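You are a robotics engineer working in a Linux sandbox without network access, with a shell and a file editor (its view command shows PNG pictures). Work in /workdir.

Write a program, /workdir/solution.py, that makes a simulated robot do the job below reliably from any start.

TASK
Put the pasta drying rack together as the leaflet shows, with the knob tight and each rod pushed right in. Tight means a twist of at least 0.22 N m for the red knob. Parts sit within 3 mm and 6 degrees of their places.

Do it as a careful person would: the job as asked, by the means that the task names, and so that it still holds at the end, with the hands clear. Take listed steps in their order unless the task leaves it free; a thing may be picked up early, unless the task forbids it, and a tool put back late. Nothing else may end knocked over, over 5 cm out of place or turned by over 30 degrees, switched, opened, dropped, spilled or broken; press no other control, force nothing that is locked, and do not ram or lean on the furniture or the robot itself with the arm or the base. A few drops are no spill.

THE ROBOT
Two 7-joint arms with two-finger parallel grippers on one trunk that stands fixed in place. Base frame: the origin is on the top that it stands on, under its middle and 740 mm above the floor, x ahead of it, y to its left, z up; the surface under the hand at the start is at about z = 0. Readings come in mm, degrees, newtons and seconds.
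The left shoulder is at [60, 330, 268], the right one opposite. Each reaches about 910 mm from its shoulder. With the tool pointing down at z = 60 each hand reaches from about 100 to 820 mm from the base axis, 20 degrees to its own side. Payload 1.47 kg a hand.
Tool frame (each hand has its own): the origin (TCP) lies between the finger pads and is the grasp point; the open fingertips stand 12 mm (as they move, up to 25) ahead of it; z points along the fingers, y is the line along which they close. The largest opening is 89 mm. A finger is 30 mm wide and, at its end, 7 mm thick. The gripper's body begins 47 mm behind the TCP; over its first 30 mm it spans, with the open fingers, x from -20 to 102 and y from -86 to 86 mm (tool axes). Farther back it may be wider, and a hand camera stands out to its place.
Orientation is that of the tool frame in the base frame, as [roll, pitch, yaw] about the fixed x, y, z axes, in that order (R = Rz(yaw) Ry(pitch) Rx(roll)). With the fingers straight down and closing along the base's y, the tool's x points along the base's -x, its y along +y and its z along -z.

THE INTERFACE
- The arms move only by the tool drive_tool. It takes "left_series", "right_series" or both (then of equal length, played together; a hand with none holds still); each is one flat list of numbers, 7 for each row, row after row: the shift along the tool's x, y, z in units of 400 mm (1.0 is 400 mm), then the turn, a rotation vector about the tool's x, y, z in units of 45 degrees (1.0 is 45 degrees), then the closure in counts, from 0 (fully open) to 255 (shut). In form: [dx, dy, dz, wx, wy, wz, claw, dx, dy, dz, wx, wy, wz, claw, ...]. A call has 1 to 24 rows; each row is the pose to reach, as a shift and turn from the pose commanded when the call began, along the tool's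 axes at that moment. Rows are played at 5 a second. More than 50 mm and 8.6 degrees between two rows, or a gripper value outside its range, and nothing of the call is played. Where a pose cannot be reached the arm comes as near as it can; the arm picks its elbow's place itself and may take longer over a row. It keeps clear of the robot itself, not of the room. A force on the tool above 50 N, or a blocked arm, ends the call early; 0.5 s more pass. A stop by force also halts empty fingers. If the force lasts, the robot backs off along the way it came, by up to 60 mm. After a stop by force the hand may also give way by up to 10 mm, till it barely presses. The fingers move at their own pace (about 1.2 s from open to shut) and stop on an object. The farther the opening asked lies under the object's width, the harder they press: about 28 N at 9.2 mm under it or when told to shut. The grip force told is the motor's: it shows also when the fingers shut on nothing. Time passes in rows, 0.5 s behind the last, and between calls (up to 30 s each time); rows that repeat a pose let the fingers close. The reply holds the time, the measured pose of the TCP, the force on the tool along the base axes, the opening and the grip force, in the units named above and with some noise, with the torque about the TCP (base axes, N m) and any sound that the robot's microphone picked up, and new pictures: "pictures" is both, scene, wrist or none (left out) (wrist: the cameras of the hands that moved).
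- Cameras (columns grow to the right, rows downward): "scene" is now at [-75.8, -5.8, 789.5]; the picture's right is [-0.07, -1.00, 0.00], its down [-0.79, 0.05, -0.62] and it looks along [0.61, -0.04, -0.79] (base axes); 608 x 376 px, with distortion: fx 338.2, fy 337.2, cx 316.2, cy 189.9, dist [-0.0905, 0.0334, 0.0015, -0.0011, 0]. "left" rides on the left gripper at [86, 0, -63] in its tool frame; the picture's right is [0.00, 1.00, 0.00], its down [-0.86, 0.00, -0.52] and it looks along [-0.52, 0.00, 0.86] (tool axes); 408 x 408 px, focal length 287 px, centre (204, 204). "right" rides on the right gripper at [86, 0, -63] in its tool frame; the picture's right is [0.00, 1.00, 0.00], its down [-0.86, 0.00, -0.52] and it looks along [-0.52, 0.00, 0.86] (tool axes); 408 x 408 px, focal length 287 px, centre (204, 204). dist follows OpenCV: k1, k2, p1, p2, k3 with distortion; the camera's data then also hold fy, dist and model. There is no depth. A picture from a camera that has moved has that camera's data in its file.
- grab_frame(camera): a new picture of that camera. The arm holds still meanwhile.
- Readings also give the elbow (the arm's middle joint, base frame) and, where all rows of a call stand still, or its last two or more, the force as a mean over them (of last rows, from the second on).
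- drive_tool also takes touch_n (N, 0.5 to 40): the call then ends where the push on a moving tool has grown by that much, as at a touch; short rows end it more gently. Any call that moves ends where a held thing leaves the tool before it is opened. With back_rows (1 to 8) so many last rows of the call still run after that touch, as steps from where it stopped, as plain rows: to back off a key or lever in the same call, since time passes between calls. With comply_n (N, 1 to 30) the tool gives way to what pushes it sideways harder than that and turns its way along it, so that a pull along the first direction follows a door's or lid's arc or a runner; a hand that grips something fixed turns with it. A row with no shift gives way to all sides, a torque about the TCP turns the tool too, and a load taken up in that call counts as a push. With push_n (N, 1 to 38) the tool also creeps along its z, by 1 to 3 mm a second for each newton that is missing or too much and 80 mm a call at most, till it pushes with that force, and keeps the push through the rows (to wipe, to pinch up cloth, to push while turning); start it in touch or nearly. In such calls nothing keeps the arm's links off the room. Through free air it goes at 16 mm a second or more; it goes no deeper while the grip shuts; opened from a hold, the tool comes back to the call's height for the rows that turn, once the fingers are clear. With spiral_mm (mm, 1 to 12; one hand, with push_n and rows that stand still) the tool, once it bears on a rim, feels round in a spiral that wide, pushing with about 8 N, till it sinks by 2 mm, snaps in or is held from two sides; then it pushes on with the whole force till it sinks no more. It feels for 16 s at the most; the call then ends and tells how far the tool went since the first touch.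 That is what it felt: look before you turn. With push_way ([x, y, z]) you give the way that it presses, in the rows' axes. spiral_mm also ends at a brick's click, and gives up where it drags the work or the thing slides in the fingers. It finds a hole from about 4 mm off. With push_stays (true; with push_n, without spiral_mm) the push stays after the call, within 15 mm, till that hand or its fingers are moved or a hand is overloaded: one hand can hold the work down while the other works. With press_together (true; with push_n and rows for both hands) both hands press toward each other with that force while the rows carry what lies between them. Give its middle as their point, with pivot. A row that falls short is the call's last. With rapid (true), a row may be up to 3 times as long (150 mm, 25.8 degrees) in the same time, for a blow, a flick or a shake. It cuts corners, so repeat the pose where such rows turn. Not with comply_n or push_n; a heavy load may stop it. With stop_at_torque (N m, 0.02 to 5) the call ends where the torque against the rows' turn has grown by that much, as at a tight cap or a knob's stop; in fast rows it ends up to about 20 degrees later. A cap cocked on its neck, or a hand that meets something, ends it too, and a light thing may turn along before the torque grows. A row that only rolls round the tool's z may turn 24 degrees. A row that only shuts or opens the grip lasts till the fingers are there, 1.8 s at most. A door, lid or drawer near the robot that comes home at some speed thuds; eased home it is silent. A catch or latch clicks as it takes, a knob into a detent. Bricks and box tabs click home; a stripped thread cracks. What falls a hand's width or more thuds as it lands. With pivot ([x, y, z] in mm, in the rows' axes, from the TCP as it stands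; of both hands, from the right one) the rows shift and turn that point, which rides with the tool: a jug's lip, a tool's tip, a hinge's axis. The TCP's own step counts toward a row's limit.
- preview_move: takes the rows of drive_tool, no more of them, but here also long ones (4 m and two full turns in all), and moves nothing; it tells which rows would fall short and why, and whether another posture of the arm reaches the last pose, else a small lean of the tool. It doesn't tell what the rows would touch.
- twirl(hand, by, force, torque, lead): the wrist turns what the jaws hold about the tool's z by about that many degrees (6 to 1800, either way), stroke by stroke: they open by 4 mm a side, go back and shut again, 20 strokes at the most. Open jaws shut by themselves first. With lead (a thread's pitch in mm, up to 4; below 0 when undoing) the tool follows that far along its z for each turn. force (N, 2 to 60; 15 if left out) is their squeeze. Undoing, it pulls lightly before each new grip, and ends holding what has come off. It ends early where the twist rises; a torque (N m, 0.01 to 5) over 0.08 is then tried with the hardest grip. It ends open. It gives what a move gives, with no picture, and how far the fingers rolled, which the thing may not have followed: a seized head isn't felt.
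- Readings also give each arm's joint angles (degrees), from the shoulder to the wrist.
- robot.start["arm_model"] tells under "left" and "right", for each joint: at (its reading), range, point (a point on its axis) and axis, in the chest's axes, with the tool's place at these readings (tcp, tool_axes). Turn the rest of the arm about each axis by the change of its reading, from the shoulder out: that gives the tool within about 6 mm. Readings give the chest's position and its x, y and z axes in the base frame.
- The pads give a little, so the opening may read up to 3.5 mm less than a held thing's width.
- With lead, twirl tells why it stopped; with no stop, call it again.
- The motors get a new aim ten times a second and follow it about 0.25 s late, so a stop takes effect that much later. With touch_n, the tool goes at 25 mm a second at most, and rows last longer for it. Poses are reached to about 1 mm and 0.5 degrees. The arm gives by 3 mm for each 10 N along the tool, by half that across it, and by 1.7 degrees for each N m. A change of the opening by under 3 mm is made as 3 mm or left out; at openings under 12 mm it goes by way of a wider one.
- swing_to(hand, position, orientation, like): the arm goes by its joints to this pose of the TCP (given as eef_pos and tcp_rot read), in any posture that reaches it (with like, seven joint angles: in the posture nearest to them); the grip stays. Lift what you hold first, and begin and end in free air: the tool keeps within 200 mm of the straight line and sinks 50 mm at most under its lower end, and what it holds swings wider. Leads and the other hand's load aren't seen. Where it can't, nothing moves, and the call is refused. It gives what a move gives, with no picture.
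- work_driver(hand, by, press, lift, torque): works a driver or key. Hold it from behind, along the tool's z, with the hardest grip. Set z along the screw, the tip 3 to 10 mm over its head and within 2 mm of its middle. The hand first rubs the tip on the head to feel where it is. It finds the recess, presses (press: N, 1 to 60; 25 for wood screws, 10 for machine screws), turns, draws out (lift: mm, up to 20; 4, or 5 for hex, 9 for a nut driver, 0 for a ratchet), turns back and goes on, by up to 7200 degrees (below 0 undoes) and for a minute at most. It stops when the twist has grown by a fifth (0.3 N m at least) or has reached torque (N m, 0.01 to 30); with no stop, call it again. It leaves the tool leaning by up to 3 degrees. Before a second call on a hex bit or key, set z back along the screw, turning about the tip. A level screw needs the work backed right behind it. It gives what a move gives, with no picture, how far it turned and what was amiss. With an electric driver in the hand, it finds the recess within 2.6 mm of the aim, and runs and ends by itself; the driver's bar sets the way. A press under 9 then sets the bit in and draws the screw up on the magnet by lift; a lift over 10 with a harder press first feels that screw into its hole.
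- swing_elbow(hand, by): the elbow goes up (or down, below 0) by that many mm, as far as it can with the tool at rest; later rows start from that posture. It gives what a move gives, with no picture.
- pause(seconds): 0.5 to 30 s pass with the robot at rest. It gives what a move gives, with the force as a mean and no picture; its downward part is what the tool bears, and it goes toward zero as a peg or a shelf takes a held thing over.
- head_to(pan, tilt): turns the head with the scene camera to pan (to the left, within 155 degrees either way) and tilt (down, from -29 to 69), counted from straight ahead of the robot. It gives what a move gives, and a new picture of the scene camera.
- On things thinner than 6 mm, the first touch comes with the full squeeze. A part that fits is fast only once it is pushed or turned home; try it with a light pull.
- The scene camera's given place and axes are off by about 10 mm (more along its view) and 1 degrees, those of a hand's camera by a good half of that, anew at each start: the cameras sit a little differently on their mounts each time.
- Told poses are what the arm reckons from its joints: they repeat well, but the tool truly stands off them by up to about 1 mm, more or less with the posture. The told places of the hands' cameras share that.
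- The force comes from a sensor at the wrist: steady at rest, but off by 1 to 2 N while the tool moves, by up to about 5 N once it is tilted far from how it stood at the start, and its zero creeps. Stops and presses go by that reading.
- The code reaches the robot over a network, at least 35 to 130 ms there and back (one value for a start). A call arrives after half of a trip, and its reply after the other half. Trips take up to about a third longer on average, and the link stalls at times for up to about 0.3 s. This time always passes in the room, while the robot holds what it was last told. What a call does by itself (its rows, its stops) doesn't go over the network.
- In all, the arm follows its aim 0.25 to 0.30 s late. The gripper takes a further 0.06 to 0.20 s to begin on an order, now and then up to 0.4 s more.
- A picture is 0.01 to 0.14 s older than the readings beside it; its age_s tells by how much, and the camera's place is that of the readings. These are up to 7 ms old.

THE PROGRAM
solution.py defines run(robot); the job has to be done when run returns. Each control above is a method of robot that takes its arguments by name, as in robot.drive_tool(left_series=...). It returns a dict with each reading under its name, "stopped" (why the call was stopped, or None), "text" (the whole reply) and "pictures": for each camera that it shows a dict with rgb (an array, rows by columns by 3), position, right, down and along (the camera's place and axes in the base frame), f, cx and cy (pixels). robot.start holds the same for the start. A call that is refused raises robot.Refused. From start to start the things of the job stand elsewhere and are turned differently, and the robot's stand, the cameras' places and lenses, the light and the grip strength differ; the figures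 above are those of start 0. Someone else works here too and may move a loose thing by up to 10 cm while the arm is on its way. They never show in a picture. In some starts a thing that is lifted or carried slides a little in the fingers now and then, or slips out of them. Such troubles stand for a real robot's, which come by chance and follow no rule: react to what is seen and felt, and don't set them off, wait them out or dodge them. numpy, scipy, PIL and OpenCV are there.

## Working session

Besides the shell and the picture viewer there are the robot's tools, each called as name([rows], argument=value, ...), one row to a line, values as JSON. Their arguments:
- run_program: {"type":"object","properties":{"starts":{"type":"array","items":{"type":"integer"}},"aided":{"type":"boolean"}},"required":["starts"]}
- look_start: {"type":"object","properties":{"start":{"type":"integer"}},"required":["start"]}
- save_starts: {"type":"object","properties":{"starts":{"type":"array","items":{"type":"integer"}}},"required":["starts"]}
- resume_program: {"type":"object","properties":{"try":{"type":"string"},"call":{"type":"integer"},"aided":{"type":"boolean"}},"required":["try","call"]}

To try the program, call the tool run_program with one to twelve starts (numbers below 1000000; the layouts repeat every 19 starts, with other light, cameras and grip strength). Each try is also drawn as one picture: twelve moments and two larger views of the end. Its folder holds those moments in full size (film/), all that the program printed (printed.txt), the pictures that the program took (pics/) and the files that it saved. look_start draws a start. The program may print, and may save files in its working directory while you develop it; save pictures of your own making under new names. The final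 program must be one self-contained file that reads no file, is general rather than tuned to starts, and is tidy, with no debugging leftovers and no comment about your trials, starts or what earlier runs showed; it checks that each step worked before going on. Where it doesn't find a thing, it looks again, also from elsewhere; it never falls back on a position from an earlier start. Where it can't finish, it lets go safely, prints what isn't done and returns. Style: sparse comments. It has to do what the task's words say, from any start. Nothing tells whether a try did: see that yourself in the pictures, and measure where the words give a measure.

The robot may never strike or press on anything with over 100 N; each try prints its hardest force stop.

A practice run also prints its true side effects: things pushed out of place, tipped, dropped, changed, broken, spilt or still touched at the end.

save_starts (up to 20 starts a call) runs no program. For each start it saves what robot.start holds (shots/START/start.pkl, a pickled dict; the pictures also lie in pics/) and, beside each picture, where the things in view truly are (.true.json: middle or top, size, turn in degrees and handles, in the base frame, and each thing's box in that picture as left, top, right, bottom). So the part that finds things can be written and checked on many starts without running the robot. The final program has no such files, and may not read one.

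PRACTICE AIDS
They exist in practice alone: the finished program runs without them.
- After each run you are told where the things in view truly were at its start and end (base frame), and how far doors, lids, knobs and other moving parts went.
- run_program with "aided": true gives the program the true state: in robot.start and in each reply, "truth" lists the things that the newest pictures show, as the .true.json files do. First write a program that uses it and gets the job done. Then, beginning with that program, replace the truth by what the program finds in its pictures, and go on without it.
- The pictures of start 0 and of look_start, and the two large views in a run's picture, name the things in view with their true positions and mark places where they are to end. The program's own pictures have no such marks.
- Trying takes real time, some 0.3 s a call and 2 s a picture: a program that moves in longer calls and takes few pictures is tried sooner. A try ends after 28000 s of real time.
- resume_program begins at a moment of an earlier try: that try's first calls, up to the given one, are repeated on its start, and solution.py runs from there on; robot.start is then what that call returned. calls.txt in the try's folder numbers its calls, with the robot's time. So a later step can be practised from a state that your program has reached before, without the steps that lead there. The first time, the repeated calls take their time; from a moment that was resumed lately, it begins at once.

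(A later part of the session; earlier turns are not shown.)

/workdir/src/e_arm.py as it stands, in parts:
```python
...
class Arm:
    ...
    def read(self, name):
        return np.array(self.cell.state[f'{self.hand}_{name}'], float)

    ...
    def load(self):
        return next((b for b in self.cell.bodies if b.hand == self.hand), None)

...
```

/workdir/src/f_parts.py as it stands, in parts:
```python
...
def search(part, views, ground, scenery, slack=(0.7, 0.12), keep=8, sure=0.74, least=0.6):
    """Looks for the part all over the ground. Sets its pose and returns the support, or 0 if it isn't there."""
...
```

```bash
cd /workdir; cat src/e_arm.py
```

```text
# ---------------------------------------------------------------- the arms

OPEN = 88.8
HAND_CAMERA = shift(86.2, 0, -63.5) @ turn(EY, -31.2) @ turn(EZ, 90)
HAND_LENS = {'f': 287.0, 'cx': 204, 'cy': 204, 'rgb': np.empty((408, 408, 0))}


def gripper_balls(width, closing_to=None):
    """Balls (x, y, z, radius) in the tool frame. The fingertips advance as they close."""
    tip, balls = finger_tip(width if closing_to is None else closing_to), []
    for k in (1, -1):
        balls += [(x, k * (width / 2 + 3.5), tip - z, 4.5) for x in (-11, -4, 4, 11) for z in (4.5, 12)]
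        balls += [(x, k * (width / 2 + 7), tip - z, 8) for x in (-7.5, 7.5) for z in (21, 33)]
        balls += [(0, k * (width / 2 + 14), tip - 52, 17), (0, k * (width / 2 + 20), -68, 22)]
        balls += [(0, k * 18, -69, 22), (11, k * 28, -58, 11), (-11, k * 28, -58, 11), (0, k * 14, -108, 42)]
    camera, back = [(86, 0, -74, 24), (64, 0, -104, 18)], [(-45, 0, -92, 18), (-45, 0, -109, 18), (0, 46, -180, 14)]
    return np.array(balls + [(0, 0, -69, 22), (0, 0, -145, 42)] + camera + back)


class Arm:
    def __init__(self, cell, hand):
        self.cell, self.hand = cell, hand
        self.chain = Chain(cell.state, hand)
        self.claw, self.trail = 0, []

    def read(self, name):
        return np.array(self.cell.state[f'{self.hand}_{name}'], float)

    @property
    def T(self):
        return pose(Rotation.from_euler('xyz', self.read('tcp_rot'), degrees=True).as_matrix(), self.read('eef_pos'))

    @property
    def q(self):
        return self.read('joint angles')

    @property
    def width(self):
        return float(self.read('width'))

    @property
    def force(self):
        return self.read('contact_force')

    @property
    def other(self):
        return self.cell.arms[HANDS[self.hand == 'left']]

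    @property
    def load(self):
        return next((b for b in self.cell.bodies if b.hand == self.hand), None)

    def distance(self, body):
        return np.linalg.norm(body.T[:3, 3] - self.chain.shoulder)

    # -------- room to move

    def balls(self, q, tool=None):
        """Centres (posture, ball, xyz) and radii of the arm and of the balls that its tool carries."""
        L = self.chain.links(q)
        links = L[:, self.chain.balls[:, 0].astype(int)]
        arm = np.einsum('nkij,kj->nki', links[..., :3, :3], self.chain.balls[:, 1:4]) + links[..., :3, 3]
        tool = gripper_balls(self.width) if tool is None else tool
        T = L[:, 6] @ self.chain.tool
        hand = tool[:, :3] @ T[:, :3, :3].transpose(0, 2, 1) + T[:, None, :3, 3]
        return np.concatenate([arm, hand], 1), np.r_[self.chain.balls[:, 4], tool[:, 3]]

    def laden(self):
        """The balls of the gripper and of what it holds."""
        tool = gripper_balls(self.width)
        if self.load is None:
            return tool
        points = apply(self.load.T, self.load.shape.skin)
        points = points[np.unique(np.round(points / 9), axis=0, return_index=True)[1]]
        return np.r_[tool, np.c_[points, np.full(len(points), 2.0)]]

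    def room(self, tool=None, skip=(), other=None, floor=0.0):
        """A function that gives each posture's least distance from the things, the table and the other arm.

        The other arm counts in the postures `other`; by default, as it stands."""
        tools, tool = self.cell.tools, self.laden() if tool is None else tool
        things = [b for b in self.cell.bodies if b.hand != self.hand and b not in skip and not (b.hand and other is not None)]
        tree = cKDTree(np.concatenate([apply(b.at(tools), b.shape.skin) for b in things] + [FIXTURES]))
        far = np.array([[0, 0, 1e4, 0]])
        for q in [self.other.q] if other is None else other:
            centres, radii = self.other.balls(q, None if self.other.load in skip else self.other.laden())
            far = np.r_[far, np.c_[centres[0], radii]]

        def clearance(q):
            centres, radii = self.balls(q, tool)
            radii[:len(self.chain.balls)] += 10
            free = np.minimum(tree.query(centres, distance_upper_bound=120)[0], centres[..., 2] - floor) - radii
            robot = np.array([(cdist(c, far[:, :3]) - far[:, 3]).min(1) for c in centres]) - radii
            return np.minimum(np.minimum(free, robot - 12).min(1), 50)
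        return clearance

    def seeds(self, T):
        chain = self.chain
        aim = -chain.side * heading(T[:3, 3] - 200 * T[:3, 2] - chain.shoulder)
        shapes = [(0, 15, 0), (70, -25, -60), (120, -45, -95), (-25, 35, 30), (25, 30, -35)]
        if self.cell.dither:
            shapes += [(a, -60 if abs(a) > 90 else 30, -a) for a in self.cell.rng.uniform(-175, 175, 8)]
        return np.array([self.q] + [(aim + a, b, c, 105, 0, 70, 0) for a, b, c in shapes])

    def postures(self, routes, costs, clearance, margin=8.0, travel=1.0):
        """For routes (lists of tool poses) the postures that follow them: (cost, route number, postures), best first."""
        routes = np.array(routes)
        q = np.concatenate([self.seeds(route[0]) for route in routes])
        number = np.repeat(np.arange(len(routes)), len(q) // len(routes))
        q = self.chain.solve(routes[number, 0], q, 14, True)[0]
        track, free = np.zeros((len(q), 0, 7)), np.full(len(q), 50.0)
        for k in range(routes.shape[1]):
            q, good = self.chain.solve(routes[number, k], q, 14)
            good &= self.chain.slack(q) > 7
            if good.any():
                free[good] = np.minimum(free[good], clearance(q[good]))
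            good &= free > margin
            track = np.concatenate([track, q[:, None]], 1)[good]
            q, number, free = q[good], number[good], free[good]
            if not good.any():
                return []
        strain = self.chain.strain(track.reshape(-1, 7)).reshape(len(q), -1).max(1)
        costs = costs + self.cell.rng.uniform(0, self.cell.dither, len(routes))
        cost = costs[number] + strain + 6 / (free - margin + 3)
        wrist = routes[number, 0] @ [0, 0, -200, 1]
        cost += np.maximum(80 - self.chain.side * wrist[:, 1], 0) / 60
        cost += travel * np.linalg.norm((track[:, 0] - self.q) * JOINT_WEIGHT, axis=1) / 150
        return [(cost[k], number[k], track[k]) for k in np.argsort(cost)]

    def path(self, goal, clearance, berth, effort):
        """Postures that lead to the goal by straight swings of the joints, or None. Grows a tree from each end."""
        ends = np.array([self.q, goal])
        end_room = clearance(ends)

        def advance(a, b):
            centres = self.balls(np.linspace(a, b, 5))[0]
            q = np.linspace(a, b, int(np.linalg.norm(np.diff(centres, axis=0), axis=2).sum(0).max() / 10) + 3)
            away = np.linalg.norm((q[:, None] - ends) * JOINT_WEIGHT, axis=2)
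            need = np.minimum((end_room - 1.5 + 0.5 * away).min(1), berth)
            for k in range(0, len(q), 16):
                blocked = clearance(q[k:k + 16]) < need[k:k + 16]
                if blocked.any():
                    return q[max(k + blocked.argmax() - 3, 0)]
            return b

        rng, hints = np.random.default_rng(effort), [goal]
        for back, up in ((0, 80), (0, 160), (100, 40), (80, 240)):
            for q, T in zip(ends, self.chain.tcp(ends)):
                raised, good = self.chain.solve(shift(*(back * unit((self.chain.shoulder - T[:3, 3]) * [1, 1, 0]) + up * EZ)) @ T, q)
                hints += list(raised[good])
        hints += self.trail[:-9:-1]
        trees = [[[ends[0]]], [[ends[1]]]]
        for n in range(effort):
            tips = np.array([way[-1] for tree in trees for way in tree])
            target = hints[n // 2] if n < 2 * len(hints) else tips[rng.integers(len(tips))] + rng.normal(size=7) * rng.uniform(5, 40)
            target = np.clip(target, self.chain.low + 5, self.chain.high - 5)
            for tree in trees[::(-1) ** n]:
                way = min(tree, key=lambda w: np.linalg.norm((w[-1] - target) * JOINT_WEIGHT))
                target = advance(way[-1], target)
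                tree.append(way + [target])
            if np.array_equal(trees[0][-1][-1], trees[1][-1][-1]):
                way, short = trees[0][-1] + trees[1][-1][::-1], []
                while len(way) > 1:
                    way = way[next(k for k in range(len(way) - 1, 0, -1) if k == 1 or np.array_equal(advance(way[0], way[k]), way[k])):]
                    short.append(way[0])
                return short
        return None

    # -------- moving

    def check_hold(self):
        part = self.load
        if part and abs(self.width - part.held_width + 1.5) > 4:
            part.T, part.hand = part.at(self.cell.tools), None
            raise self.cell.lose(part)

    def act(self, name, **arguments):
        """Makes a move. Returns why it stopped short, if it did."""
        stopped = self.cell.call(name, **arguments)['stopped']
        self.check_hold()
        return stopped

    def swing(self, goal):
        """One straight swing of the joints, halved where the tool would stray too far for a single call."""
        places = self.chain.tcp(np.linspace(self.q, goal, 9))[:, :3, 3]
        stray = np.linalg.norm(places - np.linspace(places[0], places[-1], 9), axis=1).max()
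        if stray > 130 or places[:, 2].min() < min(places[0, 2], places[-1, 2]) - 30:
            self.swing((self.q + goal) / 2)
            return self.swing(goal)
        self.trail.append(self.q)
        T = self.chain.tcp(goal)[0]
        angles = Rotation.from_matrix(T[:3, :3]).as_euler('xyz', degrees=True)
        stopped = self.act('swing_to', hand=self.hand, position=T[:3, 3].tolist(), orientation=angles.tolist(), like=goal.tolist())
        if stopped:
            raise Failed(f'the {self.hand} arm was stopped: {stopped}')

    def back_off(self):
        """Draws the tool straight out of a narrow place, by the way that leaves it most room."""
        clearance, T = self.room(floor=TRAY_Z), self.T
        now = clearance(self.q[None])[0]
        if now > 22:
            return
        ways = [unit(EZ * up - T[:3, 2] * back) * length for length in (40, 80, 120) for up, back in ((1, 0), (1, 1), (0, 1))]
        q, good = self.chain.solve(np.array([shift(*(s * way)) @ T for way in ways for s in np.linspace(0.1, 1, 10)]), np.tile(self.q, (90, 1)))
        free = np.where(good, clearance(q), -99).reshape(len(ways), -1)
        worth = np.minimum(free[:, -1], 26) + 4 * np.minimum(free.min(1) - now + 1, 0) - np.linalg.norm(ways, axis=1) / 100
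        if worth.max() > now:
            self.drive(shift(*ways[worth.argmax()]) @ T, 15)

    def edge_towards(self, goal):
        """Where a swing is refused: drives the tool a third of that way, as far as the arm stays clear."""
        clearance = self.room(floor=TRAY_Z)
        need = min(clearance(self.q[None])[0] - 1.5, 22)
        for T in self.chain.tcp(np.linspace(self.q, goal, 19)[1:7]):
            q, good = self.chain.solve(T, self.q)
            if not good[0] or self.chain.slack(q)[0] < 7 or clearance(q)[0] < need or self.drive(T):
                break

    def detour(self, goal):
        """A toll for the length and the height of the way to the goal."""
        way = self.path(goal, self.room(floor=TRAY_Z), 22, 70)
        if way is None:
            return 12
        places = self.chain.tcp(np.concatenate([np.linspace(a, b, 8) for a, b in zip([self.q, *way], way)]))[:, :3, 3]
        return np.linalg.norm(np.diff(places, axis=0), axis=1) @ places[1:, 2] / 60000

    def follow(self, options):
        """Swings to the start of the best option that there is a way to. Returns that option."""
        if options:
            self.back_off()
        if self.load:
            options = sorted(options[:5], key=lambda option: option[0] + self.detour(option[2][0])) + options[5:]
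        for option, *search in [(o, 22, 70) for o in options[:4]] + [(o, 13, 500) for o in options[:1] + options[4:21:8]]:
            way = self.path(option[2][0], self.room(floor=TRAY_Z), *search)
            if way is not None:
                try:
                    for q in way:
                        self.swing(q)
                    return option
                except self.cell.robot.Refused:
                    self.edge_towards(q)
        raise Failed(f'the {self.hand} arm finds no way')

    def go(self, poses, costs, margin=20.0, other=None):
        """Swings to the best of these tool poses."""
        return self.follow(self.postures([[T] for T in poses], costs, self.room(other=other), margin))

    def park(self):
        places = [self.chain.shoulder + (x, self.chain.side * y, z) for x, y, z in ((340, 90, 130), (380, 0, 200), (300, 170, 100))]
        if min(np.linalg.norm(self.T[:3, 3] - p) for p in places) > 20:
            poses = [from_above(*p, yaw) for p in places for yaw in range(0, 360, 45)]
            self.go(poses, np.arange(len(poses)) // 8)

    def make_room(self, options, tool=None):
        """Parks the other arm if it stands near the best option's postures."""
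        if options and self.room(tool, self.cell.bodies, floor=-100)(options[0][2]).min() < 30:
            self.other.park()

    def row(self, goal):
        d = gap(inv(self.T) @ goal, np.eye(4))
        return np.r_[d[:3] / 400, d[3:] / 45]

    def series(self, rows):
        return {f'{self.hand}_series': [float(v) for row in rows for v in (*row, self.claw)]}

    def play(self, rows, **options):
        return self.act('drive_tool', **self.series(rows), **options)

    def drive(self, goal, step=25.0, turn_step=7.0, **options):
        """Moves the tool straight to the goal."""
        for _ in range(12):
            distance, angle = apart(goal, self.T)
            n = int(max(distance / step, angle / turn_step)) + 1
            stopped = self.play(np.linspace(0, self.row(goal), n + 1)[1:25], **options)
            if stopped or n <= 24:
                return stopped
        return 'it does not get there'

    def slide(self, way, step=25.0, **options):
        return self.drive(shift(*way) @ self.T, step, **options)

    def slide_clear(self, ways):
        """Slides the tool by the first of the ways that is clear, or else as far as one of them is."""
        clearance = self.room(floor=TRAY_Z)
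        need, q, steps = min(clearance(self.q[None])[0] - 1.5, 14), np.tile(self.q, (len(ways), 1)), np.zeros(len(ways))
        for k in range(25):
            q, good = self.chain.solve(np.array([shift(*way * (k + 1) / 25) @ self.T for way in ways]), q)
            steps += (steps == k) & good & (self.chain.slack(q) > 10) & (clearance(q) > need)
        self.slide(ways[steps.argmax()] * steps.max() / 25)

    def settle(self, goal, back, point=(0, 0, 0), within=0.3):
        """Brings a point of the tool exactly to its place at the goal.

        The arm ignores steps under a millimetre, so each try comes in afresh from the side `back`."""
        if apart(goal, self.T)[0] > 15 or apart(goal, self.T)[1] > 4:
            self.drive(goal, 12, 4)
        for _ in range(5):
            miss = apply(goal, point) - apply(self.T, point)
            if np.linalg.norm(np.cross(miss, back)) < within and abs(miss @ back) < 1 and apart(goal, self.T)[1] < 0.6:
                break
            self.play([self.row(shift(*3 * back) @ goal), self.row(goal)])

    def open_to(self, width):
        self.claw = int(round(np.clip(255 * (1 - width / OPEN), 0, 255)))
        self.play(np.zeros((2, 6)))

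    def let_go(self, way=None):
        """Opens the fingers a little and draws them away, by default straight back."""
        part = self.load
        if part:
            part.T, part.hand = part.at(self.cell.tools), None
        self.open_to(self.width + 14)
        self.slide(-50 * self.T[:3, 2] if way is None else way, 10, touch_n=8)


JOINT_WEIGHT = np.array([1.0, 1.3, 0.8, 1.0, 0.6, 0.6, 0.35])
# In plan: the head's mast, and a fence before the wall and the sideboard at the table's right end.
FENCE = [(x, y) for x in (-60, 0, 60) for y in (-50, 50)] + [
    p for ends in (((-300, -430), (-70, -430)), ((-30, -470), (-30, -690)), ((-30, -690), (420, -690))) for p in np.linspace(*ends, 14)]
FIXTURES = np.array([(x, y, z) for x, y in FENCE for z in range(0, 900, 30)], float)


class Cell:
    """The robot, its last readings and what is known of the things. Dither varies the arms' choices on a retry."""

    def __init__(self, robot):
        self.robot, self.state, self.bodies = robot, dict(robot.start), []
        self.arms = {hand: Arm(self, hand) for hand in HANDS}
        self.mounts = {hand: HAND_CAMERA for hand in HANDS}
        self.rng, self.dither = np.random.default_rng(0), 0.0

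    def call(self, name, **arguments):
        reply = getattr(self.robot, name)(**arguments)
        self.state.update(reply)
        return reply

    @property
    def tools(self):
        return {hand: arm.T for hand, arm in self.arms.items()}

    def lose(self, part):
        """Notes that the part has to be looked for, and gives the exception that says so."""
        self.bodies.remove(part)
        return Failed(f'the {part.name} is not where it should be')

    def slide_both(self, ways, step, **options):
        """Shifts both tools at once (arm: way)."""
        n = min(int(max(np.linalg.norm(way) for way in ways.values()) / step) + 1, 24)
        for arm, way in ways.items():
            options.update(arm.series(np.linspace(0, arm.row(shift(*way) @ arm.T), n + 1)[1:]))
        return self.call('drive_tool', **options)['stopped']

    def screens(self, hand, tools, links=True):
        """What of the robot may hide things from this hand's camera: fingers, and balls for the rest."""
        balls = []
        for arm in self.arms.values():
            if arm.hand != hand:
                gripper = gripper_balls(arm.width)
                centres, radii = arm.balls(arm.q, gripper[:0])
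                balls += list(np.c_[centres[0], radii]) * links
                balls += [ball for ball in np.c_[apply(tools[arm.hand], gripper[:, :3]), gripper[:, 3]] if ball[3] > 17.5]
        return [(finger_shape(arm.width), tools[arm.hand]) for arm in self.arms.values()], balls

    def view(self, picture, hand=None):
        if hand:
            camera = self.tools[hand] @ self.mounts[hand]
        else:
            axes = Rotation.from_matrix(np.column_stack([picture[k] for k in ('right', 'down', 'along')]))
            camera = pose(axes.as_matrix(), picture['position'])
        return View(picture, camera, hand, self.tools, *self.screens(hand, self.tools))

    def look(self, camera):
        picture = self.call('grab_frame', camera=camera)['pictures'][camera]
        return self.view(picture, camera if camera in HANDS else None)


def gaze(target, distance, azimuth, tilt, roll=0.0):
    """The tool pose whose camera looks at the target, heading along azimuth and tilted up from straight down."""
    camera = shift(*target) @ turn(EZ, azimuth) @ turn(EY, 180 - tilt) @ turn(EZ, 90 + roll) @ shift(z=-distance)
    return camera @ inv(HAND_CAMERA)


def from_above(x, y, z, yaw):
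    """The tool pointing down, its camera looking towards the heading yaw."""
    return upright(x, y, z, yaw) @ turn(EY, 180)
```

```bash
cd /workdir/dev; export OMP_NUM_THREADS=1; (nohup python3 dry.py 0 1 2 3 4 5 7 8 9 > /tmp/dryA.txt 2>&1 &) ; (nohup python3 dry.py 10 11 12 14 15 16 17 18 > /tmp/dryB.txt 2>&1 &); sleep 2; echo started
```

```text
started
```

```bash
cd /workdir; cat dev/rec.py; ls runs/043_start60 | head -30; ls runs/043_start60 | wc -l; cat runs/043_start60/printed.txt | tail -5
```

```text
# ---- development recorder
import pickle as _pk, time as _time, base64 as _b64, zlib as _zl
np.set_printoptions(precision=2, suppress=True, linewidth=200)
def note(*a): print(f'[{_calls[0]} v{_count[0]}]', *a, file=open('notes.txt', 'a'))
_view = Cell.view
_count = [0]; _calls = [0]; _last = [None]
def _rec_view(self, picture, hand=None):
    v = _view(self, picture, hand)
    v.truth = self.state.get('truth', []); v.number = _count[0]; _count[0] += 1
    _pk.dump(dict(picture=picture, hand=hand, state={k: x for k, x in self.state.items() if k not in ('pictures', 'text')}, mounts=dict(self.mounts),
                  bodies=[(b.name, b.T, b.hand) for b in self.bodies]), open(f'v{v.number:03d}.pkl', 'wb'))
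    return v
Cell.view = _rec_view
_call = Cell.call
def _rec_call(self, name, **k):
    _calls[0] += 1
    try: r = _call(self, name, **k)
    except self.robot.Refused as e:
        _calls[0] -= 1; _count.append(0)
        note('REFUSED', name, str(e)[:200])
        _pk.dump(dict(name=name, args=k, state={a: x for a, x in self.state.items() if a not in ('pictures', 'text', 'truth')}), open(f'ref_{len(_count) - 1:02d}.pkl', 'wb'))
        raise
    for line in r['text'].splitlines():
        if 'sound' in line or 'heard' in line or (line.startswith('stopped') and 'as much as was asked' not in line): note('   !', name, line[:200])
    if name == 'swing_to': _pk.dump(dict(args=k, before=_last[0]), open('swings.pkl', 'ab'))
    _last[0] = {a: x for a, x in self.state.items() if a not in ('pictures', 'text', 'truth', 'arm_model')}
    open('log.txt', 'a').write(f"{_calls[0]} {name} {({a: b for a, b in k.items() if 'series' not in a})} v{_count[0]}\n{r['text']}\n")
    return r
Cell.call = _rec_call
_PROPS = {'leaflet': leaflet_shape, 'tray': tray_shape, 'rails': lambda: props_shape((-42, 42), 4.5, 145, 29),
          'cradle': lambda: props_shape((50, 133), 6, 21, 38), 'pedestal': lambda: props_shape((0,), 6, 6, 18)}
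def _plain(x): return isinstance(x, (int, float, str, bool, np.ndarray, type(None))) or isinstance(x, (list, tuple)) and not hasattr(x, '_fields') and all(map(_plain, x))
def checkpoint(job, name):
    d = dict(calls=_calls[0], mounts=job.mounts, claws={h: a.claw for h, a in job.arms.items()},
             state={k: x for k, x in job.state.items() if k not in ('pictures', 'text', 'truth')},
             bodies=[(b.name, {k: x for k, x in vars(b).items() if _plain(x) and k not in ('rests', 'twins', 'grasps', 'flips')} | {'base': b.base and b.base.name}) for b in job.bodies],
             steps=[(s[0].__name__, *s[1:]) for s in job.done], filled={k: r.name for k, r in job.filled.items()})
    _pk.dump(d, open(f'cp_{name}.pkl', 'wb'))
def restore(cls, robot, d):
    class R:
        start = {**d['state'], **robot.start}
        def __getattr__(s, k): return getattr(robot, k)
    job = cls(R()); job.mounts = d['mounts']; _calls[0] = d['calls']
    for h, a in job.arms.items(): a.claw = d['claws'][h]
    old = {}
    for name, v in d['bodies']:
        b = job.parts.get(name) or (job.leaflet if name == 'leaflet' else Body(name, _PROPS[name]()))
        vars(b).update(v); job.bodies.append(b); b.base = job.parts.get(b.base)
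        if 'T' in v: old[b] = vars(b).pop('T')
        if name == 'tray': job.trays.append(b)
    for b, T in old.items(): b.place = T if b.base is None else inv(old[b.base]) @ T
    if 'steps' in d:
        job.done = {(getattr(job, s[0]), *s[1:]) for s in d['steps']}; job.filled = {k: job.parts[n] for k, n in d['filled'].items()}
    else:
        job.done = {s for _, s in [p for p in job.pending() if 'pushing' not in p[0]][:d['extra'].get('done', 1)]}
        job.filled = {k: r for k, (h, B) in enumerate(BORES) for r in job.rods if r.base is job.parts[h] and np.allclose(r.seat, B @ DROOP)}
    return job
_N = {'post': 'rack post', 'collar': 'red collar', 'washer': 'brass washer', 'knob': 'red knob'}
def truth_of(job, name):
    return [t for t in job.state.get('truth', []) if t['name'] == ('drying rod' if name.startswith('rod') else _N.get(name, name))]
def guarded(job, f):
    try: f()
    except Exception:
        checkpoint(job, 'crash'); raise

class _Enough(BaseException): pass
_t0 = _time.time()
def dev_job(job): return job if CP is None else restore(Builder, job.robot, CP)
def begin(job, name):
    n = len(job.done)
    note('==', n, name, f"t={job.state['t']:.0f} real={_time.time() - _t0:.0f} cpu={_time.process_time():.0f} rss={__import__('resource').getrusage(0).ru_maxrss >> 10}")
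    if not job.dither: checkpoint(job, f'{n:02d}')
    if n >= LAST:
        job.clear_away = lambda: None
        raise _Enough
def mishap_note(job):
    import traceback, sys
    e = sys.exc_info()[1]
    note('MISHAP', repr(e), '|', job.state.get('stopped'), '|', ' < '.join(f.name for f in traceback.extract_tb(e.__traceback__)[::-1]))
    checkpoint(job, f'm{_calls[0]}')
_run = run
def run(robot):
    try: _run(robot)
    except _Enough: pass
    except Exception:
        import traceback
        note(traceback.format_exc()); raise

# drop test: lets go of a carried part at a random moment
_act = Arm.act; _drop = {}
def _drop_act(self, name, **k):
    part = self.load
    if DROP and part:
        rng = _drop.setdefault('rng', np.random.default_rng(int(abs(self.cell.robot.start['left_eef_pos'][0]) * 1000) + int(_t0)))
        if part.name not in _drop: _drop[part.name] = int(rng.integers(2, 8)) if rng.uniform() < DROP * (0.7 if 'foot' in part.name else 1) else -1
        _drop[part.name] -= 1
        if _drop[part.name] == 0:
            note('DROPPING', part.name, 'from', part.at(self.cell.tools)[:3, 3])
            for claw in (int(255 * max(1 - (self.width + 12) / OPEN, 0)), 255):
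                self.cell.call('drive_tool', **{f'{self.hand}_series': [0, 0, 0, 0, 0, 0, claw] * 2})
            self.check_hold()
    return _act(self, name, **k)
Arm.act = _drop_act

def pressed(job, pair, outs): pass
def true_rods(job, views):
    T = [t for v in views for t in getattr(v, 'truth', [])]; out = []
    for rod in job.filled.values():
        h = [t for t in T if t['name'] == rod.base.name]; c = [t for t in T if t['name'] == 'drying rod' and np.linalg.norm(t['centre'] - rod.T[:3, 3]) < 15]
        if not (h and c): out.append([np.nan] * 3); continue
        v = np.subtract(c[-1]['centre'], h[-1]['centre']); a = np.radians(wrap(heading(v) - h[-1]['yaw'] - FIRST_BORE[rod.base.name], 90)); r = np.hypot(*v[:2])
        out.append([r * np.cos(a) - 89, r * np.sin(a), v[2] + 6])
    if T: note('  true proud', np.array(out)[:, 0], 'askew', np.array(out)[:, 1], 'z', np.array(out)[:, 2], 'yaw err', np.array([wrap(heading(job.parts[n].T[:3, 0]) - t['yaw'], 90) for n in FIRST_BORE for t in [t for t in T if t['name'] == n][-1:]]))
calls.txt
cp_00.pkl
cp_01.pkl
cp_02.pkl
cp_03.pkl
cp_04.pkl
cp_05.pkl
cp_06.pkl
cp_07.pkl
cp_08.pkl
cp_09.pkl
cp_10.pkl
cp_11.pkl
cp_12.pkl
cp_13.pkl
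cp_14.pkl
cp_15.pkl
cp_16.pkl
cp_17.pkl
cp_18.pkl
cp_19.pkl
film
film.png
log.txt
notes.txt
pics
printed.txt
solution.py
swings.pkl
v000.pkl
242
The rack is together, with the knob tight and all eight rods pushed in.
```

```bash
cd /workdir; cat > dev/knobyaw.py <<'E'
import pickle, sys, glob, re
import numpy as np
for d in sys.argv[1:]:
    notes = open(d + '/notes.txt').read()
    m = re.search(r'\[\d+ v(\d+)\]  knob', notes)
    if not m: print(d, 'none'); continue
    v0 = int(m.group(1)) - 1; out = []
    for f in sorted(glob.glob(d + '/v*.pkl')):
        n = int(f[-7:-4])
        if n < v0: continue
        T = {t['name']: t for t in pickle.load(open(f, 'rb'))['state'].get('truth', [])}
        if 'red knob' in T and 'rack post' in T:
            k, p = T['red knob'], T['rack post']
            out.append((n, (k['yaw'] - p['yaw']) % 360, k['centre'][2], p['yaw']))
    print(d, out[0], out[-1], 'range', sorted({o[1] for o in out}))
E
python3 dev/knobyaw.py runs/043_start{57,58,59,60,61,62,64,65,70}
```

```text
runs/043_start57 (97, 284.0, 271.0, 133.0) (224, 284.0, 271.0, 133.0) range [283.0, 284.0]
runs/043_start58 (103, 270.0, 271.0, 135.0) (236, 280.0, 271.0, 135.0) range [270.0, 279.0, 280.0]
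runs/043_start59 (109, 133.0, 271.0, 134.0) (255, 134.0, 271.0, 134.0) range [133.0, 134.0]
runs/043_start60 (87, 144.0, 271.0, 136.0) (212, 144.0, 271.0, 137.0) range [144.0]
runs/043_start61 (99, 187.0, 271.0, 133.0) (229, 186.0, 271.0, 133.0) range [186.0, 187.0, 188.0]
runs/043_start62 (89, 171.0, 271.0, 135.0) (215, 171.0, 271.0, 135.0) range [171.0]
runs/043_start64 (91, 354.0, 271.0, 132.0) (216, 354.0, 271.0, 132.0) range [354.0]
runs/043_start65 (89, 328.0, 271.0, 134.0) (216, 329.0, 271.0, 134.0) range [328.0, 329.0, 330.0]
runs/043_start70 (87, 140.0, 271.0, 88.0) (226, 120.0, 271.0, 89.0) range [118.0, 119.0, 120.0, 140.0, 141.0]
```

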